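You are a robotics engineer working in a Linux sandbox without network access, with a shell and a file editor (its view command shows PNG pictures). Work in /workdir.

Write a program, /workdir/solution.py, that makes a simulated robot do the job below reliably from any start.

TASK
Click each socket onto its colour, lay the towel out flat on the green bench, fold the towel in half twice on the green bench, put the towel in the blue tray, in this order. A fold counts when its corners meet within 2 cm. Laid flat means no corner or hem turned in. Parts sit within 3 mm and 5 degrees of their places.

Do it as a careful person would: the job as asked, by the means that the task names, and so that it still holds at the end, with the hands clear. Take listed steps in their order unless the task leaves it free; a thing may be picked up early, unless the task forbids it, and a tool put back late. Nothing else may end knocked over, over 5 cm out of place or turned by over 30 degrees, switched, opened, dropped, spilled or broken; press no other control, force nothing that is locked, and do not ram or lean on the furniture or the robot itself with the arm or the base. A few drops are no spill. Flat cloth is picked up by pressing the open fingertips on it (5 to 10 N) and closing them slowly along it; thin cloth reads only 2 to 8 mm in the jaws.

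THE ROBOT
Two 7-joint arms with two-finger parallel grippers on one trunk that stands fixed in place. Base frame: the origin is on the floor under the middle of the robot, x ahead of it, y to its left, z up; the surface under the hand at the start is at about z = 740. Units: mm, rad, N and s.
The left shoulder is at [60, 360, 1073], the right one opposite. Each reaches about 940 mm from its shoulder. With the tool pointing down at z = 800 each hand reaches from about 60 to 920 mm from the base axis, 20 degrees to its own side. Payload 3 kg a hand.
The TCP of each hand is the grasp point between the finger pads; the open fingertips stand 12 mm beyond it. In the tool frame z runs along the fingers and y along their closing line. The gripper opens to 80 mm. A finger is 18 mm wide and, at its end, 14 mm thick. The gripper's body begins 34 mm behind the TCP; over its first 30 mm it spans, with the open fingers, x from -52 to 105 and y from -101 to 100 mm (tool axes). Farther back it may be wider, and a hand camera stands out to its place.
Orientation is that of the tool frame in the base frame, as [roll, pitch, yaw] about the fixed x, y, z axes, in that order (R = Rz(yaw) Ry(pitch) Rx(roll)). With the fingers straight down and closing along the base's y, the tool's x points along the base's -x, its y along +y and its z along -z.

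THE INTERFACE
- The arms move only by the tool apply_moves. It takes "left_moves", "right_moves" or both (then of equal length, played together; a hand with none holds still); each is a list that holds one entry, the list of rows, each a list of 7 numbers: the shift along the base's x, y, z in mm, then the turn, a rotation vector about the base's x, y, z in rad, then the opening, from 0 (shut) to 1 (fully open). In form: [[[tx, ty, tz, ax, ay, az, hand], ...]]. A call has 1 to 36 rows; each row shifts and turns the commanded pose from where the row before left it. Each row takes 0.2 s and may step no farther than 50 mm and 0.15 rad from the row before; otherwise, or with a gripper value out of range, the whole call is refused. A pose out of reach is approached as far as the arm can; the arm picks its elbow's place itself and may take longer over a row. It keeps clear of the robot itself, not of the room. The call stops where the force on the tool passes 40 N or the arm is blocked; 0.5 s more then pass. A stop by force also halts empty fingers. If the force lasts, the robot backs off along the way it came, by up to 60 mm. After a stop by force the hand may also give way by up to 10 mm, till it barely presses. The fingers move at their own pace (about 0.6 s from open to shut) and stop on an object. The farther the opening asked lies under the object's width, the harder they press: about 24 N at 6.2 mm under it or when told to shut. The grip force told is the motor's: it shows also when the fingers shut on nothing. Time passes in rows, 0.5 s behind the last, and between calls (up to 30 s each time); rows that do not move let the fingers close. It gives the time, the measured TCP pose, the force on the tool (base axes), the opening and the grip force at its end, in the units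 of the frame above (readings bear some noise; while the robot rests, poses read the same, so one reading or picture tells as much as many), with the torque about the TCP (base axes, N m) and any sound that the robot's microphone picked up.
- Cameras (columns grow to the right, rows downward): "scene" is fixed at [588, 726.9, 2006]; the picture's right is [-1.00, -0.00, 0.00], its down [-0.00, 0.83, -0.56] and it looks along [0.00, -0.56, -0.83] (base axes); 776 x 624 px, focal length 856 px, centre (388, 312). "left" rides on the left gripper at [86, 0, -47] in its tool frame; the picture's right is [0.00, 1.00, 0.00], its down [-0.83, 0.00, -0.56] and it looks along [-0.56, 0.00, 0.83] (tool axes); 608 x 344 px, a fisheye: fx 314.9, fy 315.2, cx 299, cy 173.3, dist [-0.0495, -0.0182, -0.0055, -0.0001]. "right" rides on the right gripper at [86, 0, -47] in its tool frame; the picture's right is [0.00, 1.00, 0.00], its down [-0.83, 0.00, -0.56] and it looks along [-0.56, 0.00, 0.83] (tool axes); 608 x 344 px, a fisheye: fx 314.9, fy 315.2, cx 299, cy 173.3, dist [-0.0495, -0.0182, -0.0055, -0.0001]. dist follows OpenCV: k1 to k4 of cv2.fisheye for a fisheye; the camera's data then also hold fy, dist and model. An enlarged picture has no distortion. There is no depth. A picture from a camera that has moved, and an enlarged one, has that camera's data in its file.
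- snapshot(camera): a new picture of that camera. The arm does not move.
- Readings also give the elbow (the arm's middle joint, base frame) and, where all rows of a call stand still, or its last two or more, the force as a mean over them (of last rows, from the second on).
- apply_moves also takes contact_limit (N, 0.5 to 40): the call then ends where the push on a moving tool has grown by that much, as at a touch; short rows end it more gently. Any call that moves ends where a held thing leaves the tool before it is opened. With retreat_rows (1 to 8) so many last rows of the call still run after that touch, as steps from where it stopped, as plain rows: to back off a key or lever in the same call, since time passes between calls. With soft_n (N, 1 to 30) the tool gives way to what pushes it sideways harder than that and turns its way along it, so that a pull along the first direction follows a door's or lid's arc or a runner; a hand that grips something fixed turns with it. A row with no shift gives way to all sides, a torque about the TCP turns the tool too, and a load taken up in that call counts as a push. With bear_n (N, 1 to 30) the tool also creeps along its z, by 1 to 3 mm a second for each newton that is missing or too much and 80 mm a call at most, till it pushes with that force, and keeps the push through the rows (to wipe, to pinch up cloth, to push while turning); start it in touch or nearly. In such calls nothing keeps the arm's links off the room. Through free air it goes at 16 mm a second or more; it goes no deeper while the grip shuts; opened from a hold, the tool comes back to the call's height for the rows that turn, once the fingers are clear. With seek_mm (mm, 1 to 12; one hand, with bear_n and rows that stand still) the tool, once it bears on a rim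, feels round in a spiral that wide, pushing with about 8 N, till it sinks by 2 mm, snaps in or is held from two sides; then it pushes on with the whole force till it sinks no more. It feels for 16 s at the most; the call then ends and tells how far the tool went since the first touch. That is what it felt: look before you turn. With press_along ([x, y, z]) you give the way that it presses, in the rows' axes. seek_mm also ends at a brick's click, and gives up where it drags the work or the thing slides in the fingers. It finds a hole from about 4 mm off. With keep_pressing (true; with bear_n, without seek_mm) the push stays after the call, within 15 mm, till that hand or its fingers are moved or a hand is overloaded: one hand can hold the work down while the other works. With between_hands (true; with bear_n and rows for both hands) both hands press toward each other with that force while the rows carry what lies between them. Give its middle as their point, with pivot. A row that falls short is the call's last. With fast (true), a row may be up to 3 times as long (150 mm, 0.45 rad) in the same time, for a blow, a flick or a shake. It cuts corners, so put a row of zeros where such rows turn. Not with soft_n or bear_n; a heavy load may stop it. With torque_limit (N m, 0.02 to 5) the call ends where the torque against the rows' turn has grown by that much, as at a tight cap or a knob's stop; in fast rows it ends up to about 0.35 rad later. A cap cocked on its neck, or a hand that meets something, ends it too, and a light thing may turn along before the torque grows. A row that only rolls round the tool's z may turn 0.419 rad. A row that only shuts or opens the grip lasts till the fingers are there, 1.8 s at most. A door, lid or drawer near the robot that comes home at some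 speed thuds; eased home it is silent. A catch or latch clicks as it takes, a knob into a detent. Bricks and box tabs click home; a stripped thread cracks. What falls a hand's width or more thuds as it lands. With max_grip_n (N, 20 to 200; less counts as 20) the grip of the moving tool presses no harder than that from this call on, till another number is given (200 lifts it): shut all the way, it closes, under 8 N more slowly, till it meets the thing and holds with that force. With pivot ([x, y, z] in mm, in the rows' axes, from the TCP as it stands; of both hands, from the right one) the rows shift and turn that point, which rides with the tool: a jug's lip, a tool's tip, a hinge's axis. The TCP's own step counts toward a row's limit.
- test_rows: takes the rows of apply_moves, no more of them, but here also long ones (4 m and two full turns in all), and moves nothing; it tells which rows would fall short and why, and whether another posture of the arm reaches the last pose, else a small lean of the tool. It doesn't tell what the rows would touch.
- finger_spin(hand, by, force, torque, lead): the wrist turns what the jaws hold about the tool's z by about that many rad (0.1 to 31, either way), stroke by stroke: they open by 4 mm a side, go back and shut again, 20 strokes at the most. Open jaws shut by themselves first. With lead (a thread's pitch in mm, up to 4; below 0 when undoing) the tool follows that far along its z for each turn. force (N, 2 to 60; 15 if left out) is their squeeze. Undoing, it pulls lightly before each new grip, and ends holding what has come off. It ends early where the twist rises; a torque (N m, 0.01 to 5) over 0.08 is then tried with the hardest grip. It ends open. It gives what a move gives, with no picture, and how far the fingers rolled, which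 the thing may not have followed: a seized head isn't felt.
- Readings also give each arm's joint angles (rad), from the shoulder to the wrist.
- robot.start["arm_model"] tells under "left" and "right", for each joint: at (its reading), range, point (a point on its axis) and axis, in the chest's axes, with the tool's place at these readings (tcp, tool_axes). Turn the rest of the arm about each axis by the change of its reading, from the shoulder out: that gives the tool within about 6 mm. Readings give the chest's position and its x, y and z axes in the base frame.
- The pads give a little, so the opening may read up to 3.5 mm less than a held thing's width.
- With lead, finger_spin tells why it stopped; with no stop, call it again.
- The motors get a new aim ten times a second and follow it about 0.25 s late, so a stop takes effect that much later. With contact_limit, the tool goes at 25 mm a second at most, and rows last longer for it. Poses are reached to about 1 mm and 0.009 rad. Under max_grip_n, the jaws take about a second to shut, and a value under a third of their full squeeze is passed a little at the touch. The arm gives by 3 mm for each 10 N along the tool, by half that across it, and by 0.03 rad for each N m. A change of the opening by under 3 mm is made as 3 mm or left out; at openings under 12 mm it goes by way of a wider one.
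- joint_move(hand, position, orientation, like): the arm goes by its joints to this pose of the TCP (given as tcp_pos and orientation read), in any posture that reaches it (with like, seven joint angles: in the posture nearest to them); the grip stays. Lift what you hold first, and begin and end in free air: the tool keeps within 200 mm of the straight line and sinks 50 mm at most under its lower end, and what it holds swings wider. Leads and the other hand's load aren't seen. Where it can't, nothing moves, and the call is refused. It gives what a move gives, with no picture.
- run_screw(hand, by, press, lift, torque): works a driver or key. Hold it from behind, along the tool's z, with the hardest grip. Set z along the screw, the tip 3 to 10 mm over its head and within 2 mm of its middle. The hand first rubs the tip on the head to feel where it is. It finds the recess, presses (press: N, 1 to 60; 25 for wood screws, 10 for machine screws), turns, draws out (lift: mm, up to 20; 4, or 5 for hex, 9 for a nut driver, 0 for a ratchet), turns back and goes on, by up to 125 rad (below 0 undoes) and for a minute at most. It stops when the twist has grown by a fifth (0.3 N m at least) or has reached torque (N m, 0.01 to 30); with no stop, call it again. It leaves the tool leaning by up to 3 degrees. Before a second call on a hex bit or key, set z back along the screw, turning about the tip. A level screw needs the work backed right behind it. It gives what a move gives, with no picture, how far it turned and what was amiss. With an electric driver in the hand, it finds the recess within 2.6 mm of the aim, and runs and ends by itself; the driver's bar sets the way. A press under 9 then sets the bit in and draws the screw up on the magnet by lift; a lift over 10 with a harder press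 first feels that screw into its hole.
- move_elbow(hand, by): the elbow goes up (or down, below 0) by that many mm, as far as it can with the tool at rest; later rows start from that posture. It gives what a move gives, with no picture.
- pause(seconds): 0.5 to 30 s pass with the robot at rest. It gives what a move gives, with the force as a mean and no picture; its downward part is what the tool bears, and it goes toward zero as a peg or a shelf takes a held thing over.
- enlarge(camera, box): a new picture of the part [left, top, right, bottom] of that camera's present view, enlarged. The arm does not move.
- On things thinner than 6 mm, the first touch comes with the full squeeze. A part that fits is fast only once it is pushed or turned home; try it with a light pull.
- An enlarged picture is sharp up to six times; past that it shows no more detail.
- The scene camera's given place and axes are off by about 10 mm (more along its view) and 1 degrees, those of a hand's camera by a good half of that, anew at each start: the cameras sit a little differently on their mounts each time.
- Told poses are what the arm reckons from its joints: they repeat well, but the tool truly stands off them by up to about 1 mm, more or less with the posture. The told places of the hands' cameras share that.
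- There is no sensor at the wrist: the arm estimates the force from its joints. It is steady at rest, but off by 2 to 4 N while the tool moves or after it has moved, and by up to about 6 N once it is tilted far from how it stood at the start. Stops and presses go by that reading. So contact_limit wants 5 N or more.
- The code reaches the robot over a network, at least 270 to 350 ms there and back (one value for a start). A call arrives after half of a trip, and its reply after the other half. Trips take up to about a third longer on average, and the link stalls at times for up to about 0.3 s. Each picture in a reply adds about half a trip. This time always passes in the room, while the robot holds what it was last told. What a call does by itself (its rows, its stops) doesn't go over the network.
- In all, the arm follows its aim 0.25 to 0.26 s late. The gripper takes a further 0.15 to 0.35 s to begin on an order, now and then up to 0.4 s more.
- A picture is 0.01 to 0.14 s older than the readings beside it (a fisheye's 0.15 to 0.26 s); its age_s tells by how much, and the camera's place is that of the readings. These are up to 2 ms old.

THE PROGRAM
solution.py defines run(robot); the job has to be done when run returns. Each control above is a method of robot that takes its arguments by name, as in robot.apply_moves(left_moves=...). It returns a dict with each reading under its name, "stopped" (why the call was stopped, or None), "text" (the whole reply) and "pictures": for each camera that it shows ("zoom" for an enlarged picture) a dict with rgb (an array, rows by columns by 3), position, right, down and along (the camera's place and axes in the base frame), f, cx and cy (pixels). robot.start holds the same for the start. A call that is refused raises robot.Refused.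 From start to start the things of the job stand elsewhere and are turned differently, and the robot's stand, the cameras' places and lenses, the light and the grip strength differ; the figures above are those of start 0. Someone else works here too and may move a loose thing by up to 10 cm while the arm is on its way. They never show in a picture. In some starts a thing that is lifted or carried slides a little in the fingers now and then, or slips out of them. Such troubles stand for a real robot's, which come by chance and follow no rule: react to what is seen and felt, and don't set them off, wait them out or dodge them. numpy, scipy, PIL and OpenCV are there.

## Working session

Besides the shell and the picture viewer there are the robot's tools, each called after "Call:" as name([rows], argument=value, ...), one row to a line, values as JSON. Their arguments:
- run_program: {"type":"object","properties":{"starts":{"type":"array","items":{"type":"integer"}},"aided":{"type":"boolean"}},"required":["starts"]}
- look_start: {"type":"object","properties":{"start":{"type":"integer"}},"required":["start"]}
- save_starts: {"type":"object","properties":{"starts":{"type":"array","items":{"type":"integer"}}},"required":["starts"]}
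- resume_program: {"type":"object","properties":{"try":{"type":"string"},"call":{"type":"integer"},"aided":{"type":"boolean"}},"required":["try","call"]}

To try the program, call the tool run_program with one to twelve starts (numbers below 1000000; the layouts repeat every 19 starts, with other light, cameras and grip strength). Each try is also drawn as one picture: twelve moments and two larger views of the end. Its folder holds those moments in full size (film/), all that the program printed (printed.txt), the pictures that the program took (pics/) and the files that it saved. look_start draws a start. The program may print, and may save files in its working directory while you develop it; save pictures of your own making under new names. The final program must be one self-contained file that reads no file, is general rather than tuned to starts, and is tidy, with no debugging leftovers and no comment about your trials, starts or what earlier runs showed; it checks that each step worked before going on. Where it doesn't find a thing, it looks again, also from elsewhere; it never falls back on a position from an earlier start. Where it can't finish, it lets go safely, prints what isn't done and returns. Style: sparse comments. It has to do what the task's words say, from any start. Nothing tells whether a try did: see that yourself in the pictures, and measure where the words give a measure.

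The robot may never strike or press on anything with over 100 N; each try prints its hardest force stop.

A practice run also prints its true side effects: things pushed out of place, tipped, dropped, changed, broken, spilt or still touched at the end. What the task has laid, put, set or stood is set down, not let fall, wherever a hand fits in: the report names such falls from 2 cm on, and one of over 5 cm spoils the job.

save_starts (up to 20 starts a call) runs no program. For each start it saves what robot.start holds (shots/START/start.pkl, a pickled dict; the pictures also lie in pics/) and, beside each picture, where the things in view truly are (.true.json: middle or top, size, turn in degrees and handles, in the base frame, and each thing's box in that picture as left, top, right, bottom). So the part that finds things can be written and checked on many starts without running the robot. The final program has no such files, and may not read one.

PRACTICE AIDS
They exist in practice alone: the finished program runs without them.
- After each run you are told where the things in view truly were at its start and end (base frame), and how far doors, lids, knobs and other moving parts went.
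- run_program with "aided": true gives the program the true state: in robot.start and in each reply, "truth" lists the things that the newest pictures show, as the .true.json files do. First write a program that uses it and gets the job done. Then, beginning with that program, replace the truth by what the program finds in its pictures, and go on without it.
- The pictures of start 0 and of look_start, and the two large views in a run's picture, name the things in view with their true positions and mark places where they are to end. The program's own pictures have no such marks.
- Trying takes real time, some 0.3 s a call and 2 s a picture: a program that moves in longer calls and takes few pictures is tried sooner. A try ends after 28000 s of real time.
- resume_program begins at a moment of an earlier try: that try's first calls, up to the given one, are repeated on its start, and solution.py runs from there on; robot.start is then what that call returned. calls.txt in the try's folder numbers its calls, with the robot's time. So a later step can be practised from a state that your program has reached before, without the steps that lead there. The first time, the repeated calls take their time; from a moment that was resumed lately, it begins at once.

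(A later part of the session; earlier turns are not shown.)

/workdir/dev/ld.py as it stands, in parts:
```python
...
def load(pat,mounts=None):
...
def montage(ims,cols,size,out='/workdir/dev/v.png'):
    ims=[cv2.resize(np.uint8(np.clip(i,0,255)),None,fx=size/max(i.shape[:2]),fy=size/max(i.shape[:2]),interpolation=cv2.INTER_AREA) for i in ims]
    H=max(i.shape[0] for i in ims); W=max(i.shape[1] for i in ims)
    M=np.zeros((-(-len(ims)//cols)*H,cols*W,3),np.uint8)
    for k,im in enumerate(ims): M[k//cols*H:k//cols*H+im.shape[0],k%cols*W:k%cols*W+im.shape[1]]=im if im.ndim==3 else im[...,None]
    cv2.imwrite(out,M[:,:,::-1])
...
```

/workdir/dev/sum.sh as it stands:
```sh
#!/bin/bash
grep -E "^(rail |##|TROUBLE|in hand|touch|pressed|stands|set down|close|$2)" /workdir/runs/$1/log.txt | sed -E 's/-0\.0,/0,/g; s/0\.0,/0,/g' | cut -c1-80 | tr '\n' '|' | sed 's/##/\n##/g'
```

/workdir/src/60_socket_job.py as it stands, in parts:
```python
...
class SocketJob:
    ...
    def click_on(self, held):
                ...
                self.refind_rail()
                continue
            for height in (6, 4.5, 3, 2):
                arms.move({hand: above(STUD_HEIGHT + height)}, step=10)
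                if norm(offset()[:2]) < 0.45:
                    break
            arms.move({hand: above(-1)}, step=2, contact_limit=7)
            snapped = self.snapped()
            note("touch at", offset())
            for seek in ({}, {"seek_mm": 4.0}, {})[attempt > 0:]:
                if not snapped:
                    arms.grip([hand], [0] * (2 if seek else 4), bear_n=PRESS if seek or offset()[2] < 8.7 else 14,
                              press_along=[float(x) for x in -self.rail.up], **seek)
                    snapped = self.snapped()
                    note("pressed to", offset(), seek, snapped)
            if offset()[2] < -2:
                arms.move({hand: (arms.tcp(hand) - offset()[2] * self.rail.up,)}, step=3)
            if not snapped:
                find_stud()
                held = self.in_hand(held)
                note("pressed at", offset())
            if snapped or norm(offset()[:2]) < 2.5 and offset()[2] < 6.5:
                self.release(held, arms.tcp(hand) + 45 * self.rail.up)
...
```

Call:
run_program(starts=[1,6,9,11,12])

```text
start 1: the program ran to its end; ended at 552 s after 375 calls; force stops 0; side effects: none; picture: runs/011_start1/film.png
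truly, at the start (base frame, mm): socket rail middle [508.0, 73.0, 763.0], turned 87.0 degrees; banded socket middle [380.0, 153.0, 768.0], turned -46.0 degrees; banded socket middle [473.0, 164.0, 768.0], turned 34.0 degrees; banded socket middle [287.0, 255.0, 749.0], turned 16.0 degrees; banded socket middle [486.0, 235.0, 768.0], turned -100.0 degrees; banded socket middle [599.0, 256.0, 768.0], turned 48.0 degrees; banded socket middle [328.0, 136.0, 768.0], turned -19.0 degrees; banded socket middle [560.0, 173.0, 768.0], turned 158.0 degrees; banded socket middle [427.0, 160.0, 768.0], turned -8.0 degrees; towel middle [481.0, -207.0, 759.0], its own corners [[507.0, -233.0, 741.0], [554.0, -121.0, 746.0], [446.0, -127.0, 741.0], [407.0, -338.0, 754.0]], 30% lying open; green bench top [670.0, -160.0, 740.0], turned -90.0 degrees; towel tray top [443.0, -479.0, 744.0], turned -102.0 degrees; socket board middle [461.0, 155.0, 746.0], turned -82.0 degrees; blue tray middle [443.0, -479.0, 755.0], turned -102.0 degrees
truly, at the end (base frame, mm): socket rail middle [509.0, 73.0, 763.0], turned 86.0 degrees; banded socket middle [653.0, 64.0, 783.0], turned -30.0 degrees; banded socket middle [616.0, 65.0, 782.0], turned 47.0 degrees; banded socket middle [287.0, 255.0, 749.0], turned 16.0 degrees; banded socket middle [541.0, 71.0, 782.0], turned -87.0 degrees; banded socket middle [501.0, 74.0, 782.0], turned 61.0 degrees; banded socket middle [459.0, 77.0, 782.0], turned -6.0 degrees; banded socket middle [415.0, 80.0, 783.0], turned 139.0 degrees; banded socket middle [369.0, 83.0, 782.0], turned 6.0 degrees; towel middle [481.0, -207.0, 759.0], its own corners [[507.0, -233.0, 741.0], [554.0, -121.0, 746.0], [446.0, -127.0, 741.0], [407.0, -338.0, 754.0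]], 30% lying open; green bench top [670.0, -160.0, 740.0], turned -90.0 degrees; towel tray top [443.0, -479.0, 744.0], turned -102.0 degrees; socket board middle [461.0, 155.0, 746.0], turned -82.0 degrees; blue tray middle [443.0, -479.0, 755.0], turned -102.0 degrees
bot))
         ~~~~^^^^^^^^^^^^^
  File "solution.py", line 1116, in run
    arms=Arms(robot); job=SocketJob(arms); job.run(); arms.park('left')
                                           ~~~~~~~^^
  File "solution.py", line 733, in run
    raise Trouble("sockets not clicked on: " + ", ".join(COLOURS[c] for c in range(8) if c not in self.seated))
<run_path>.Trouble: sockets not clicked on: orange

start 6: the program ran to its end; ended at 419 s after 233 calls; force stops 0; side effects: none; picture: runs/011_start6/film.png
truly, at the start (base frame, mm): socket rail middle [539.0, 119.0, 760.0], turned 92.0 degrees; banded socket middle [453.0, 232.0, 768.0], turned -76.0 degrees; banded socket middle [642.0, 242.0, 768.0], turned -127.0 degrees; banded socket middle [362.0, 258.0, 768.0], turned -24.0 degrees; banded socket middle [535.0, 288.0, 768.0], turned -90.0 degrees; banded socket middle [594.0, 240.0, 768.0], turned -142.0 degrees; banded socket middle [412.0, 258.0, 768.0], turned 71.0 degrees; banded socket middle [542.0, 236.0, 768.0], turned 123.0 degrees; banded socket middle [665.0, 353.0, 754.0], turned -168.0 degrees; towel middle [516.0, -120.0, 760.0], its own corners [[540.0, -144.0, 741.0], [595.0, -45.0, 749.0], [485.0, -46.0, 741.0], [437.0, -253.0, 742.0]], 27% lying open; green bench top [720.0, -110.0, 740.0], turned -90.0 degrees; towel tray top [485.0, -439.0, 744.0], turned -94.0 degrees; socket board middle [515.0, 220.0, 746.0], turned -90.0 degrees
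truly, at the end (base frame, mm): socket rail middle [486.0, 95.0, 751.0], turned 86.0 degrees; banded socket middle [629.0, 85.0, 770.0], turned -66.0 degrees; banded socket middle [593.0, 87.0, 770.0], turned -113.0 degrees; banded socket middle [557.0, 90.0, 770.0], turned -17.0 degrees; banded socket middle [518.0, 93.0, 770.0], turned -77.0 degrees; banded socket middle [479.0, 96.0, 770.0], turned -129.0 degrees; banded socket middle [437.0, 99.0, 770.0], turned 84.0 degrees; banded socket middle [393.0, 102.0, 770.0], turned 137.0 degrees; banded socket middle [346.0, 105.0, 770.0], turned -150.0 degrees; towel middle [516.0, -120.0, 760.0], its own corners [[540.0, -144.0, 741.0], [595.0, -45.0, 749.0], [485.0, -46.0, 741.0], [437.0, -253.0, 742.0]], 27% lying open; green bench top [720.0, -110.0, 740.0], turned -90.0 degrees; towel tray top [485.0, -439.0, 744.0], turned -94.0 degrees; socket board middle [515.0, 220.0, 746.0], turned -90.0 degrees; blue tray middle [485.0, -439.0, 755.0], turned -94.0 degrees

start 9: the program ran to its end; ended at 381 s after 252 calls; force stops 0; side effects: none; picture: runs/011_start9/film.png
truly, at the start (base frame, mm): socket rail middle [515.0, 162.0, 763.0], turned -90.0 degrees; banded socket middle [601.0, 255.0, 768.0], turned -66.0 degrees; banded socket middle [554.0, 277.0, 768.0], turned -36.0 degrees; banded socket middle [400.0, 320.0, 756.0], turned -65.0 degrees; banded socket middle [564.0, 229.0, 768.0], turned 78.0 degrees; banded socket middle [351.0, 224.0, 768.0], turned -71.0 degrees; banded socket middle [345.0, 343.0, 752.0], turned 11.0 degrees; banded socket middle [349.0, 269.0, 768.0], turned -40.0 degrees; banded socket middle [439.0, 229.0, 768.0], turned 147.0 degrees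; towel middle [526.0, -78.0, 761.0], its own corners [[551.0, -105.0, 741.0], [603.0, -2.0, 745.0], [491.0, -9.0, 741.0], [490.0, -202.0, 741.0]], 22% lying open; green bench top [720.0, -110.0, 740.0], turned -90.0 degrees; towel tray top [498.0, -428.0, 744.0], turned -95.0 degrees; socket board middle [515.0, 220.0, 746.0], turned -90.0 degrees; blue tray middle [498.0, -428.0, 755.0], turned -95.0 degrees
truly, at the end (base frame, mm): socket rail middle [516.0, 163.0, 763.0], turned -90.0 degrees; banded socket middle [373.0, 163.0, 782.0], turned -52.0 degrees; banded socket middle [409.0, 163.0, 782.0], turned -17.0 degrees; banded socket middle [446.0, 163.0, 782.0], turned -155.0 degrees; banded socket middle [484.0, 163.0, 782.0], turned 96.0 degrees; banded socket middle [524.0, 163.0, 782.0], turned -54.0 degrees; banded socket middle [566.0, 163.0, 782.0], turned -177.0 degrees; banded socket middle [610.0, 163.0, 782.0], turned -7.0 degrees; banded socket middle [657.0, 163.0, 782.0], turned 165.0 degrees; towel middle [526.0, -78.0, 761.0], its own corners [[551.0, -105.0, 741.0], [603.0, -2.0, 745.0], [491.0, -9.0, 741.0], [490.0, -202.0, 741.0]], 22% lying open; green bench top [720.0, -110.0, 740.0], turned -90.0 degrees; towel tray top [498.0, -428.0, 744.0], turned -95.0 degrees; socket board middle [515.0, 220.0, 746.0], turned -90.0 degrees; blue tray middle [498.0, -428.0, 755.0], turned -95.0 degrees

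start 11: the program ran to its end; ended at 406 s after 250 calls; force stops 1, the hardest at 40 N; side effects: none; picture: runs/011_start11/film.png
truly, at the start (base frame, mm): socket rail middle [587.0, 112.0, 763.0], turned -95.0 degrees; banded socket middle [359.0, 159.0, 768.0], turned 157.0 degrees; banded socket middle [582.0, 246.0, 768.0], turned -52.0 degrees; banded socket middle [602.0, 299.0, 749.0], turned 2.0 degrees; banded socket middle [670.0, 240.0, 768.0], turned 39.0 degrees; banded socket middle [437.0, 179.0, 768.0], turned -89.0 degrees; banded socket middle [383.0, 92.0, 768.0], turned 4.0 degrees; banded socket middle [522.0, 301.0, 753.0], turned 1.0 degrees; banded socket middle [422.0, 245.0, 768.0], turned 36.0 degrees; towel middle [523.0, -182.0, 760.0], its own corners [[551.0, -214.0, 741.0], [598.0, -88.0, 745.0], [502.0, -104.0, 741.0], [431.0, -320.0, 743.0]], 31% lying open; green bench top [720.0, -160.0, 740.0], turned -90.0 degrees; towel tray top [461.0, -510.0, 744.0], turned -89.0 degrees; socket board middle [525.0, 172.0, 746.0], turned -87.0 degrees; blue tray middle [461.0, -510.0, 755.0], turned -89.0 degrees
truly, at the end (base frame, mm): socket rail middle [589.0, 112.0, 763.0], turned -95.0 degrees; banded socket middle [446.0, 124.0, 782.0], turned 168.0 degrees; banded socket middle [482.0, 121.0, 782.0], turned -40.0 degrees; banded socket middle [519.0, 118.0, 782.0], turned -168.0 degrees; banded socket middle [557.0, 115.0, 782.0], turned 51.0 degrees; banded socket middle [596.0, 111.0, 782.0], turned -43.0 degrees; banded socket middle [638.0, 108.0, 782.0], turned 13.0 degrees; banded socket middle [682.0, 104.0, 782.0], turned 115.0 degrees; banded socket middle [729.0, 100.0, 782.0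], turned 48.0 degrees; towel middle [523.0, -182.0, 760.0], its own corners [[551.0, -214.0, 741.0], [598.0, -88.0, 745.0], [502.0, -104.0, 741.0], [431.0, -320.0, 743.0]], 31% lying open; green bench top [720.0, -160.0, 740.0], turned -90.0 degrees; towel tray top [461.0, -510.0, 744.0], turned -89.0 degrees; socket board middle [525.0, 171.0, 746.0], turned -87.0 degrees; blue tray middle [461.0, -510.0, 755.0], turned -89.0 degrees

start 12: the program ran to its end; ended at 429 s after 268 calls; force stops 8, the hardest at 62 N; side effects: none; picture: runs/011_start12/film.png
truly, at the start (base frame, mm): socket rail middle [565.0, 262.0, 763.0], turned -90.0 degrees; banded socket middle [462.0, 336.0, 768.0], turned 36.0 degrees; banded socket middle [661.0, 420.0, 756.0], turned 141.0 degrees; banded socket middle [523.0, 403.0, 768.0], turned -17.0 degrees; banded socket middle [564.0, 388.0, 768.0], turned 135.0 degrees; banded socket middle [674.0, 348.0, 768.0], turned -11.0 degrees; banded socket middle [501.0, 340.0, 768.0], turned 178.0 degrees; banded socket middle [592.0, 338.0, 768.0], turned 162.0 degrees; banded socket middle [474.0, 450.0, 754.0], turned 6.0 degrees; towel middle [560.0, 15.0, 761.0], its own corners [[579.0, -23.0, 741.0], [658.0, 60.0, 743.0], [544.0, 85.0, 741.0], [452.0, -111.0, 741.0]], 29% lying open; green bench top [770.0, -10.0, 740.0], turned -90.0 degrees; towel tray top [566.0, -374.0, 744.0], turned -56.0 degrees; socket board middle [565.0, 320.0, 746.0], turned -90.0 degrees; blue tray middle [566.0, -374.0, 755.0], turned -56.0 degrees
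truly, at the end (base frame, mm): socket rail middle [566.0, 262.0, 763.0], turned -90.0 degrees; banded socket middle [423.0, 262.0, 782.0], turned 54.0 degrees; banded socket middle [459.0, 262.0, 782.0], turned -120.0 degrees; banded socket middle [496.0, 262.0, 782.0], turned 54.0 degrees; banded socket middle [534.0, 262.0, 782.0], turned -133.0 degrees; banded socket middle [574.0, 262.0, 782.0], turned 6.0 degrees; banded socket middle [616.0, 262.0, 782.0], turned -165.0 degrees; banded socket middle [660.0, 262.0, 782.0], turned 179.0 degrees; banded socket middle [707.0, 262.0, 782.0], turned -88.0 degrees; towel middle [560.0, 15.0, 761.0], its own corners [[579.0, -23.0, 741.0], [658.0, 60.0, 743.0], [544.0, 85.0, 741.0], [452.0, -111.0, 741.0]], 29% lying open; green bench top [770.0, -10.0, 740.0], turned -90.0 degrees; towel tray top [566.0, -374.0, 744.0], turned -56.0 degrees; socket board middle [565.0, 320.0, 746.0], turned -90.0 degrees
```

```bash
cd /workdir; for s in 1 6 9 11 12; do echo; echo "== $s" $(tail -1 runs/011_start$s/log.txt); grep -E "^(rail |##|TROUBLE|touch|pressed|stands|set down|close)" runs/011_start$s/log.txt | sed -E 's/-0\.0,/0,/g; s/([[,])0\.0,/\10,/g; s/^(## [a-z]*).*/\1/; s/ \[0,0,1.0\]//; s/\{.seek_mm.: 4.0\}/S/; s/\{\} //; s/pressed to/P/; s/touch at/T/; s/False/-/; s/True/+/' | cut -c1-100 | tr '\n' ' ' | sed 's/##/\n/g' | cut -c1-210 | head -14; done
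```

```text
== 1 real time 663.07
rail [509.3,72.0,764.4] [-0.1,0.1,57.3] 2637 rail [509.2,71.8,766.0] [0,-0.2,57.3] 2599 [3.52,-2.57,-0.38,0.7,0.38,0.29] [5.0,-0.7,7.5,0.4,0,0.3] 
 pink close [0,0.25,0.0] [0,0.0,1.0] 0.46 T [-0.61,3.94,2.84] P [-2.3,4.4,-6.1] + TROUBLE the socket is not on its stud 
 red close [0.25,0.25,0.0] [0,0.0,1.0] 0.51 T [-0.2,0.8,5.2] P [-0.64,0.9,-0.46] + 
 yellow close [1.0,0.25,0.0] [0,0.0,1.0] 0.50 T [-1.2,0.5,6.6] P [-1.27,0.65,-0.14] + 
 green close [-0.75,0.75,0.0] [0,0.0,1.0] 0.54 T [0.2,0.1,6.8] P [-0.22,0.84,-0.13] + 
 blue close [0,0.0,0.0] [0,0.0,1.0] 0.53 T [-0.2,0.1,5.0] P [-0.36,0.39,-0.37] + 
 purple close [-0.5,0.75,0.0] [0,0.0,1.0] 0.50 T [0.2,-1.5,4.9] P [-0.42,-2.75,-2.1] - P [1.43,-3.92,-2.43] S - P [0.71,-3.93,-3.01] - pressed at [-3.1,-3.9,-6.2] T [-0.8,-0.2,6.6] P [-1.01,-2.5,-2.86] S - P [-
 white close [0.75,-0.5,0.0] [0,0.0,1.0] 0.48 T [-0.3,-0.1,8.8] P [-2.85,0.57,-0.39] S + 
 purple close [0,-0.25,0.0] [0,0.0,1.0] 0.52 T [0.3,0.4,6.7] P [0.2,0.6,6.6] - P [-3.15,0.85,-3.11] S + TROUBLE no way to take the orange socket TROUBLE no way to take the orange socket TROUBLE no way to take t

== 6 real time 473.59
rail [539.9,118.5,762.2] [-0.1,-17.7,54.5] 1967 rail [539.9,118.5,762.2] [-0.1,-17.7,54.5] 1967 [0.5,-2.7,-5.7,-0.6,-0.3,-0.0] [0.97,-3.84,2.31,-0.3 
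 pink close [-1.25,0.25,0.0] [0,0.0,1.0] 0.44 T [-0.7,0.3,5.3] P [-1.33,0.73,-3.07] + 
 red close [-2.25,1.75,0.0] [0,0.0,1.0] 0.55 T [-0.1,-0.4,9.1] P [0.1,-0.2,4.5] - P [3.12,2.81,3.37] S - P [3.27,2.68,-3.93] + 
 orange close [-1.75,-0.75,0.0] [0,0.0,1.0] 0.54 T [0.4,0.6,9.6] P [0.4,0.4,4.7] - P [2.6,-1.0,4.5] S - P [2.86,-0.9,0.84] + 
 yellow close [-1.0,0.75,0.0] [0,0.0,1.0] 0.53 T [0.7,-0.5,10.2] P [0.8,0,5.1] - P [1.03,0.28,1.47] S + 
 green close [-1.25,0.75,0.0] [0,0.0,1.0] 0.45 T [0.1,0.5,8.6] P [0.44,0.92,1.52] + 
 blue close [-1.75,0,0.0] [0,0.0,1.0] 0.53 T [0.5,0.6,8.3] P [0.75,0.42,1.88] + 
 purple close [-1.5,0.75,0.0] [0,0.0,1.0] 0.49 T [-0.8,-0.5,8.9] P [-0.62,0.09,3.96] - P [0.6,-5.0,0.1] S + 
 white close [-0.2,5.8,0.0] [-0.26,0.97,0.0] 0.23 set down [0.38,0.43,1.86] stands [491.8,222.9,752.0] [0,0.0,1.0] 0.57 
 white close [-0.25,0.75,0.0] [0,0.0,1.0] 0.47 T [-0.4,0.1,9.7] P [-0.3,0,7.0] - P [0.27,-2.0,1.56] S + 

== 9 real time 419.04
rail [515.3,162.9,764.7] [0,0.2,57.3] 3225 rail [515.2,162.9,765.9] [0,0.2,57.3] 3062 [0.3,3.7,-4.2,0.1,0.2,-0.7] [0.3,1.5,-9.7,0.2,-0.3,-0.6] 
 white close [0.25,0.25,0.0] [0,0.0,1.0] 0.45 T [0.5,-1.2,6.5] P [0.8,-1.19,-0.39] + 
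 purple close [0.25,0.25,0.0] [0,0.0,1.0] 0.51 T [0.1,-1.3,8.4] P [0.21,-0.9,-0.09] + 
 green close [0.25,0.25,0.0] [0,0.0,1.0] 0.46 T [-0.1,-1.2,8.2] P [0.12,-1.25,-0.29] + 
 yellow close [-0.5,0.25,0.0] [0,0.0,1.0] 0.53 T [0.3,-0.8,8.5] P [-0.11,-1.13,-0.17] + 
 orange close [-0.25,0.75,0.0] [0,0.0,1.0] 0.42 T [0,-0.8,5.3] P [1.15,-1.09,-1.86] + 
 red close [0,0.75,0.0] [0,0.0,1.0] 0.53 T [0.2,0.1,8.3] P [-0.47,-1.05,-0.55] + 
 pink close [4.5,-6.0,0.0] [0,0.0,1.0] 0.00 TROUBLE the socket is not where it was 
 pink close [0.75,-0.25,0.0] [0,0.0,1.0] 0.51 T [-0.1,-0.4,8.1] P [-0.01,-1.11,-0.97] + 
 blue close [0.5,-2.5,0.0] [-0.16,0.99,0.0] 0.34 set down [0.6,-0.5,-12.8] stands [516.4,280.5,752.0] [0,0.0,1.0] 0.21 TROUBLE the socket did not stay where it was set 
 blue close [0.25,0.5,0.0] [0,0.0,1.0] 0.52 T [0.7,-0.3,8.1] P [0.29,-1.04,-0.35] + 

== 11 real time 440.94
rail [587.9,112.0,764.6] [0,-0.2,57.3] 3098 rail [587.9,112.0,765.9] [0.1,-0.2,57.3] 2958 [-1.87,0.41,-1.1,0.15,0.35,-0.04] [0.8,-6.7,7.8,0.7,0. 
 white close [0,0.0,0.0] [0,0.0,1.0] 0.54 T [0.2,-0.5,6.3] P [0.35,-0.35,-0.05] + 
 blue close [0.25,-0.75,0.0] [0,0.0,1.0] 0.50 T [0.5,-0.1,5.3] P [0.78,-0.15,-0.85] + 
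 green close [-0.25,-0.75,0.0] [0,0.0,1.0] 0.44 T [-0.1,-0.2,6.4] P [0.07,-0.56,-0.04] + 
 yellow close [0.5,0,0.0] [0,0.0,1.0] 0.55 T [0.1,-0.3,6.8] P [0.64,-0.29,-0.14] + 
 red close [-0.25,-0.75,0.0] [0,0.0,1.0] 0.52 T [-0.4,0.1,6.6] P [0.15,-0.04,-1.53] + 
 pink close [0.25,-0.5,0.0] [0,0.0,1.0] 0.43 T [0.1,-0.3,6.7] P [0.48,-0.11,-1.53] + 
 purple close [-0.25,-1.0,0.0] [-0.03,1.0,0.0] 0.53 set down [-0.3,-0.5,-9.1] stands [585.2,190.7,752.0] [0,0.0,1.0] 0.30 
 purple close [0,-1.0,0.0] [0,0.0,1.0] 0.53 T [0.1,-0.1,8.3] P [0.89,-0.14,1.6] + 
 orange close [-0.5,-1.25,0.0] [-0.03,1.0,0.0] 0.56 set down [0.2,0.3,-12.5] stands [585.7,211.7,752.0] [0,0.0,1.0] 0.25 
 orange close [-0.25,-0.5,0.0] [0,0.0,1.0] 0.54 TROUBLE a hand did not get through: stopped in row 4 (left hand): the held thing left the tool; the  
 orange close [0,-0.25,0.0] [0,0.0,1.0] 0.52 T [0.2,0.1,6.7] P [-0.05,0.09,0.04] + 

== 12 real time 466.69
rail [565.4,263.2,763.6] [0,0,57.3] 2907 rail [565.3,263.4,766.0] [0.1,0,57.3] 2899 [-1.5,5.4,1.3,0,-0.5,0.1] [6.0,6.5,-6.0,-0.1,-0.5,-0.2] 
 purple close [1.0,-0.25,0.0] [0,0.0,1.0] 0.56 T [0.1,-0.4,6.5] P [0.35,-0.39,-0.07] + 
 blue close [0.5,0,0.0] [0,0.0,1.0] 0.56 T [0.4,-0.7,5.4] P [0.44,-0.82,-0.27] + 
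 green close [0.25,0,0.0] [0,0.0,1.0] 0.47 T [-0.2,-0.7,6.4] P [0.12,-0.84,-0.18] + 
 yellow close [1.0,0.5,0.0] [0,0.0,1.0] 0.55 TROUBLE a hand did not get through: stopped in row 4 (left hand): the held thing left the tool; the  
 orange close [6.0,-0.8,0.0] [0,0.0,1.0] 0.03 TROUBLE the socket is not where it was 
 red close [-0.25,0.5,0.0] [0,0.0,1.0] 0.50 TROUBLE the fingers met something 
 pink close [0.75,0.25,0.0] [0,0.0,1.0] 0.51 T [0.9,-0.5,5.9] P [1.88,-0.75,-0.77] + 
 yellow close [0.25,0,0.0] [0,0.0,1.0] 0.47 T [-0.6,-0.7,7.2] P [-0.81,-0.54,-0.27] + 
 orange close [0.25,0,0.0] [0,0.0,1.0] 0.55 T [0.2,0.2,8.4] P [0.13,-0.58,-0.27] + 
 red close [0,0.5,0.0] [0,0.0,1.0] 0.49 T [-0.4,-0.6,6.8] P [-1.14,-0.54,-0.78] + 
 white close [0.25,0.75,0.0] [-0.1,1.0,0.0] 0.55 set down [0.84,0.04,3.16] stands [567.8,389.2,752.0] [0,0.0,1.0] 0.35 
 white close [0,-4.0,0.0] [0,0.0,1.0] 0.54 T [0.4,-0.7,6.4] P [0.62,-0.77,-0.18] + 
```

```bash
cd /workdir && grep -B2 -A1 "passed its limit" runs/011_start12/log.txt | cut -c1-150 | head -24; echo; grep -B2 -A1 "passed its limit" runs/011_start11/log.txt | cut -c1-150; echo; grep -B7 -A1 "^set down" runs/011_start9/log.txt | cut -c1-150; echo; grep -E "^(track|##)" runs/011_start6/log.txt | cut -c1-34 | tr '\n' ' ' | cut -c1-900
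```

```text
  #11 t=16 17  (r [473.8,162.4,1014.6] (1 -1 0) 80.00 0)  
  #12 v006_views_of right
  #13 t=20 14  (r [531.1,174.1,1012.9] (0 0 -2) 80.00 0) stopped in row 12 (right hand): the force on the tool passed its limit at 44 N (the readings 
  #14 v007_views_of right
  #15 t=22 12  (r [526.8,156.2,1014.7] (-1 1 -2) 80.00 0) stopped in row 3 (right hand): the force on the tool passed its limit at 40 N (the readings 
  #16 t=24 5  (l [439.8,287.0,1065.1] (1 4 0) 80.00 0) stopped in row 4 (right hand): the force on the tool passed its limit at 51 N (the readings are
  #17 v008_views_of left
  #18 t=26 10  (l [461.6,283.4,1046.7] (0 1 -1) 80.00 0) stopped in row 4 (right hand): the force on the tool passed its limit at 49 N (the readings a
  #19 v009_views_of left
  #20 t=30 9  (l [473.0,276.5,1022.8] (13 -7 -12) 80.00 0) stopped in row 4 (right hand): the force on the tool passed its limit at 62 N (the readings
  #21 v010_views_of left
  #22 t=32 7  (l [492.6,271.7,994.6] (5 -4 -8) 80.00 0) stopped in row 4 (right hand): the force on the tool passed its limit at 60 N (the readings ar
  #23 v011_views_of left
  #24 t=35 10  (l [513.2,269.5,965.7] (-2 0 4) 80.00 0) stopped in row 5 (right hand): the force on the tool passed its limit at 40 N (the readings ar
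  #25 v012_views_of left
--
  #107 t=165 3  (l [541.0,286.8,878.0] (3 7 -12) 10.00 0)  
  #108 t=167 1  (l [541.0,286.8,878.0] (5 7 -11) 80.00 0)  
  #109 t=168 6  (l [533.5,293.4,887.8] (0 2 -1) 80.00 0) stopped in row 3 (right hand): the force on the tool passed its limit at 40 N (the readings a
  #110 v036_views_of left

  #235 t=383 9 {'contact_limit': 7} (l [520.1,117.7,795.1] (-2 -1 0) 17.00 44) stopped in row 7 (left hand): the force on the tool changed by as much 
touch at [0.2,0.1,6.7]
  #236 t=385 4 {'bear_n': 27.0, 'press_along': [4.68058286319966e-05, 7.3224447435025995e-06, -0.999999998877798]} (l [519.9,117.7,788.4] (-3 0 0) 17.
pressed to [-0.05,0.09,0.04] {} True

  #203 test left hand would fall short: row 19, 21, 22, 23, 24 (row 19: the arm is stretched; short by 5.0 mm and 0.035 rad; no clear posture reaches 
  #204 test every row is in reach
  #205 t=309 26  (l [517.0,284.6,863.0] (-2 1 -2) 22.90 38)  
  #206 v063_in_hand left
in hand [-13.7,0.0,15.7] [-25.0,-0.0,19.4] [0.88,0.0,-0.48] 0.34
  #207 t=311 4  (l [516.8,286.8,795.2] (-1 0 -2) 22.90 38)  
  #208 t=315 13 {'contact_limit': 5} (l [516.8,285.3,770.5] (-1 0 -1) 22.90 38) stopped in row 13 (left hand): the force on the tool changed by as muc
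set down [0.6,-0.5,-12.8]
  #209 t=316 1  (l [516.8,285.3,770.5] (-1 0 -1) 35.00 0)  

track [-44.6,-32.1,-10.1] [-0.4,0. ## pink [453.3,233.5,774.0] [0.0,- track [-0.71,1.21,-0.0] [-0.4,0.3, track [0.02,0.49,-0.0] [-0.4,0.3,5 ## red [643.1,242.2,774.0] [0.0,-0 track [0.1,0.01,0.0] [-0.4,0.3,57. track [-2.62,-1.14,-0.0] [-0.4,0.3 ## orange [363.1,260.5,774.0] [0.0 track [0.41,-0.06,-0.0] [-0.4,0.3, track [-4.4,1.7,0.0] [-0.4,0.3,57. track [-0.06,0.05,-0.0] [-0.4,0.3, ## yellow [535.3,288.7,774.0] [0.0 track [0.34,-0.09,0.0] [-0.4,0.3,5 track [-0.19,0.9,0.0] [-0.4,0.3,57 ## green [594.3,241.2,774.0] [0.0, track [-0.17,-0.25,0.0] [-0.4,0.3, track [0.28,0.29,0.01] [-0.4,0.3,5 ## blue [412.8,260.0,774.0] [0.0,- track [-0.11,-0.22,0.01] [-0.4,0.3 track [0.44,0.65,0.01] [-0.4,0.3,5 ## purple [542.6,237.0,774.0] [0.0 track [0.23,-0.19,0.01] [-0.4,0.3, track [-0.7,4.0,0.0] [-0.4,0.3,57. ## white [665.4,357.4,757.0] [-0.5 ## white [491.8,222.9,774.0] [0.0, track [-1.79,0.38,0.0] [-
```

```bash
cd /workdir && cat > dev/t.py <<'E'
exec(open('/workdir/dev/ld.py').read())
import re
def names(run,a,n,skip=0):
    t=open(f'/workdir/runs/{run}/log.txt').read(); t=t[t.index(a):]
    return [load(f'{run}/{x}')[0] for x in re.findall(r'v\d\d\d_\w+',t)[skip:skip+n]]
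V=names('011_start1','## purple',10)+names('011_start9','## blue',3)+names('011_start11','## orange',3)+names('011_start12','## white',2,1)
montage([v.img for v in V],6,270)
E
python3 dev/t.py
```

```text
(no output)
```

View /workdir/dev/v.png

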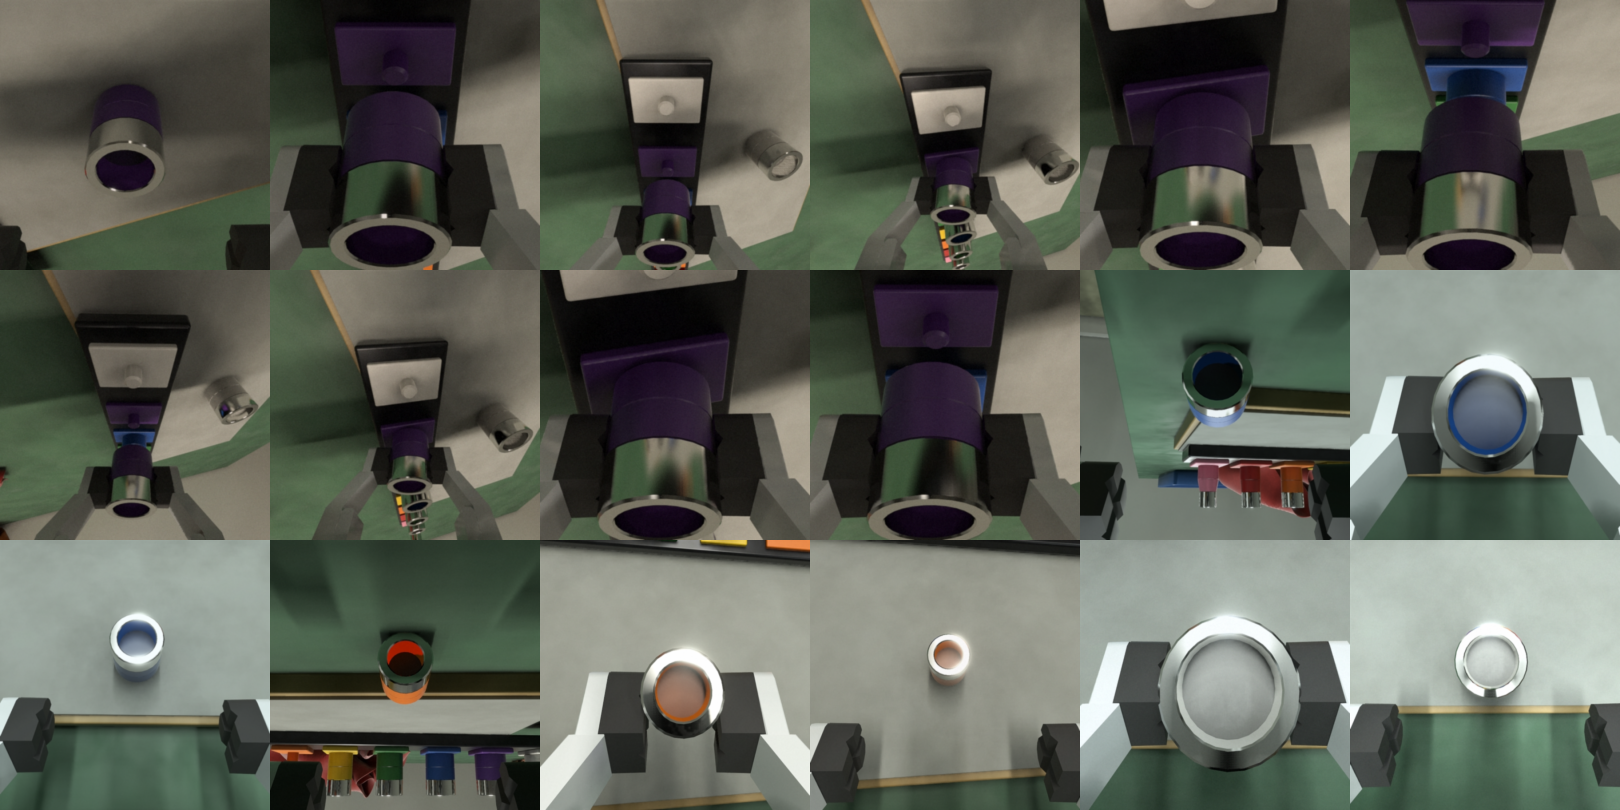

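```bash
cd /workdir; ls; ls src dev; wc -l src/*; cat src/10_head.py src/20_view.py
```

```text
dev
pics
runs
shots
solution.py
src
start0
dev:
base.py
build.sh
cal.pkl
hooks.py
layouts.py
ld.py
lg.sh
m0.png
m1.png
m2.png
m3.png
m4.png
mont.py
socks.pkl
sum.sh
t.py
v.png
x1.py
x2.py
x3.py
x_core.py

src:
10_head.py
20_view.py
30_rail.py
40_sockets.py
50_arms.py
60_socket_job.py
   84 src/10_head.py
  164 src/20_view.py
  157 src/30_rail.py
  138 src/40_sockets.py
  156 src/50_arms.py
  415 src/60_socket_job.py
 1114 total
"""Clicks the sockets onto their rail, then spreads the towel, folds it twice and lays it in the tray.

Units are mm, rad and N in the robot's base frame.
"""
from itertools import islice

import cv2
import numpy as np
from scipy.optimize import least_squares
from scipy.spatial.transform import Rotation

HANDS = ("left", "right")
SIDE = {"left": 1, "right": -1}
BENCH = 740.0
UP = np.array([0.0, 0.0, 1.0])
DOWN = np.diag([-1.0, 1.0, -1.0])
SQUARE = np.array([[1.0, 1], [-1, 1], [-1, -1], [1, -1]])


class Trouble(Exception):
    """A step did not work out; it may be tried again."""


def rot(vector):
    return Rotation.from_rotvec(vector).as_matrix()


def rotvec(matrix):
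    return Rotation.from_matrix(matrix).as_rotvec()


def tool(yaw=0.0, pitch=0.0):
    """Fingers down, turned by yaw; a positive pitch lifts the camera."""
    return rot([0, 0, yaw]) @ rot([0, pitch, 0]) @ DOWN


def norm(v):
    return float(np.linalg.norm(v))


def unit(v):
    v = np.asarray(v, float)
    return v / (np.linalg.norm(v, axis=-1, keepdims=True) + 1e-12)


def at(xy, z):
    return np.array([xy[0], xy[1], z], float)


def heading(v):
    return float(np.arctan2(v[1], v[0]))


def way(angle):
    return np.array([np.cos(angle), np.sin(angle)])


def across(v):
    return np.array([-v[1], v[0]])


def wrap(angle):
    return (angle + np.pi) % (2 * np.pi) - np.pi


def frame_along(z, x=(1.0, 0.0, 0.0)):
    """A frame with the given z axis whose x axis is as near to x as can be."""
    z = unit(z)
    y = np.cross(z, x)
    if norm(y) < 1e-6:
        y = np.cross(z, [0, 1.0, 0])
    y = unit(y)
    return np.column_stack([np.cross(y, z), y, z])


def turn_between(a, b):
    """The least turn, as a rotation vector, that takes direction a to direction b."""
    return unit(np.cross(a, b)) * np.arccos(np.clip(a @ b, -1, 1))


def box_corners(low, high):
    return np.array([[x, y, z] for x in (low[0], high[0]) for y in (low[1], high[1]) for z in (low[2], high[2])], float)


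# ---------------------------------------------------------------- pictures

COLOURS = ("pink", "red", "orange", "yellow", "green", "blue", "purple", "white")
HUES = ((347, 16, 0.18, 0.72), (3, 12, 0.55, 9), (24, 12, 0.58, 9), (48, 14, 0.55, 9),
        (122, 30, 0.42, 9), (218, 24, 0.35, 9), (272, 32, 0.2, 9))


def ramp(x, low, high):
    return np.clip((x - low) / (high - low), 0, 1)


def hue_sat_val(rgb):
    hsv = cv2.cvtColor(np.asarray(rgb, np.float32).reshape(-1, 1, 3) / 255, cv2.COLOR_RGB2HSV)
    return np.moveaxis(hsv.reshape(np.shape(rgb)), -1, 0)


def likeness(rgb, colour):
    """How well pixels match one of COLOURS, from 0 to 1."""
    hue, sat, val = hue_sat_val(rgb)
    if COLOURS[colour] == "white":
        return ramp(sat, 0.3, 0.2) * ramp(val, 0.15, 0.3)
    middle, spread, palest, deepest = HUES[colour]
    off = np.abs((hue - middle + 180) % 360 - 180)
    return (ramp(off, spread, spread / 2) * ramp(sat, palest - 0.06, palest + 0.06)
            * ramp(sat, deepest + 0.06, deepest - 0.06) * ramp(val, 0.05, 0.1))


def blur(image, sigma):
    return cv2.GaussianBlur(np.asarray(image, np.float32), (0, 0), sigma)


def disc(radius):
    return cv2.getStructuringElement(cv2.MORPH_ELLIPSE, (2 * int(radius) + 1,) * 2)


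def lattice(reach, step):
    line = np.arange(-reach, reach + step / 2, step)
    return np.stack(np.meshgrid(line, line, [0.0]), -1).reshape(-1, 3)


def camera_pose(picture):
    return np.array(picture["position"], float), np.column_stack([picture["right"], picture["down"], picture["along"]])


class View:
    """A picture without distortion; mount is the camera's error as a shift and a turn in its own axes."""

    def __init__(self, picture, camera, mount):
        self.camera = camera
        self.img = blur(picture["rgb"], 0.8)
        self.told = camera_pose(picture)
        self.f = picture["f"]
        self.centre = np.array([picture["cx"], picture["cy"]]) - 0.5
        self.free = np.ones(self.img.shape[:2], np.float32)
        self.fields = {}
        self.set_mount(mount)

    def set_mount(self, mount):
        p, axes = self.told
        self.p, self.axes = p + axes @ mount[:3], axes @ rot(mount[3:])

    def project(self, points):
        q = (np.asarray(points, float) - self.p) @ self.axes
        return self.centre + self.f * q[..., :2] / np.maximum(q[..., 2:], 1e-3)

    def scale(self, point):
        """Pixels per mm at a point."""
        return self.f / max((point - self.p) @ self.axes[:, 2], 20.0)

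    def hide(self, points):
        """Leaves out the part of the picture that a convex thing covers."""
        uv = np.clip(self.project(points), -9999, 9999).astype(np.int32)
        cv2.fillConvexPoly(self.free, cv2.convexHull(uv), 0)

    def sample(self, uv, image=None):
        image = self.img if image is None else image
        flat = np.clip(uv.reshape(-1, 2), -9, 9999).astype(np.float32)
        grid = np.resize(flat, (-(-len(flat) // 1024), 1024, 2))
        out = cv2.remap(image, grid, None, cv2.INTER_LINEAR)
        return out.reshape((-1,) + image.shape[2:])[:len(flat)].reshape(uv.shape[:-1] + image.shape[2:])

    def sees(self, points):
        return self.sample(self.project(points), self.free)

    def flatten(self, grid, z):
        """The picture laid onto a level plane, and where that plane is in view."""
        uv = self.project(grid.points(z))
        return self.sample(uv), self.sample(uv, self.free)

    def edge_field(self, sigma):
        """The way of the edges at each pixel (as a doubled angle), whatever their contrast."""
        sigma = max(round(2 * sigma) / 2, 0.5)
        if sigma not in self.fields:
            self.fields[sigma] = blur(edge_ways(blur(self.img, 0.3 + sigma / 3)), sigma) * self.free[..., None]
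        return self.fields[sigma]


def edge_ways(image):
    gx, gy = (cv2.Sobel(image, cv2.CV_32F, *d, scale=0.125) for d in ((1, 0), (0, 1)))
    xx, yy, xy = (gx * gx).sum(2), (gy * gy).sum(2), (gx * gy).sum(2)
    return np.dstack([xx - yy, 2 * xy]) / (xx + yy + 12)[..., None]


class Grid:
    """A map of a rectangle of the bench: rows run along x, columns along y."""

    def __init__(self, low, high, cell):
        self.low, self.cell = np.array(low[:2], float), cell
        self.xy = np.stack(np.meshgrid(*(np.arange(a, b, cell) for a, b in zip(low[:2], high[:2])), indexing="ij"), -1)
        self.shape = self.xy.shape[:2]

    def points(self, z):
        return np.dstack([self.xy, np.full(self.shape, z)])

    def pixel(self, xy):
        return ((np.asarray(xy)[..., :2] - self.low) / self.cell)[..., ::-1]

    def place(self, pixel):
        return self.low + np.asarray(pixel, float)[..., ::-1] * self.cell

    def paint(self, outline):
        mask = np.zeros(self.shape, np.uint8)
        cv2.fillPoly(mask, [np.round(self.pixel(outline)).astype(np.int32)], 1)
        return mask > 0

    def peaks(self, score, count, apart):
        score, found = score.copy(), []
        while len(found) < count and score.max() > 0:
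            found.append(self.xy[np.unravel_index(score.argmax(), self.shape)])
            score[np.linalg.norm(self.xy - found[-1], axis=2) < apart] = 0
        return found

    def find_rectangle(self, evidence, half, headings):
        """The middle and heading of the rectangle with the most evidence in it and the least round it."""
        reach = int(np.hypot(*half) / self.cell + 8)
        around = Grid([-reach * self.cell] * 2, [(reach + 0.5) * self.cell] * 2, self.cell)
        best = (-np.inf, None, 0.0)
        for angle in headings:
            out = (np.abs(around.xy @ np.column_stack([way(angle), across(way(angle))])) - half).max(2)
            kernel = np.clip(-out / self.cell, -1, 1) * (out < 15) * np.where(out > -15, 1, 0.2)
            score = cv2.filter2D(np.float32(evidence), -1, np.float32(kernel / np.abs(kernel).sum()), borderType=0)
            if score.max() > best[0]:
                best = (score.max(), self.xy[np.unravel_index(score.argmax(), self.shape)], angle)
        return Rectangle(best[1], best[2], half), best[0]


class Rectangle:
    def __init__(self, middle, angle, half):
        self.middle, self.angle, self.half = np.array(middle, float), angle, np.array(half, float)
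        self.axes = np.column_stack([way(angle), across(way(angle))])

    def outline(self, margin=0.0):
        return self.middle + SQUARE * (self.half + margin) @ self.axes.T

    def outside(self, xy):
        """How far points lie outside; negative within."""
        return (np.abs((np.asarray(xy)[..., :2] - self.middle) @ self.axes) - self.half).max(-1)


def bench_likeness(rgb):
    hue, sat, val = hue_sat_val(rgb)
    return ramp(np.abs(hue - 128), 55, 42) * ramp(sat, 0.12, 0.2) * ramp(val, 0.04, 0.08)
```

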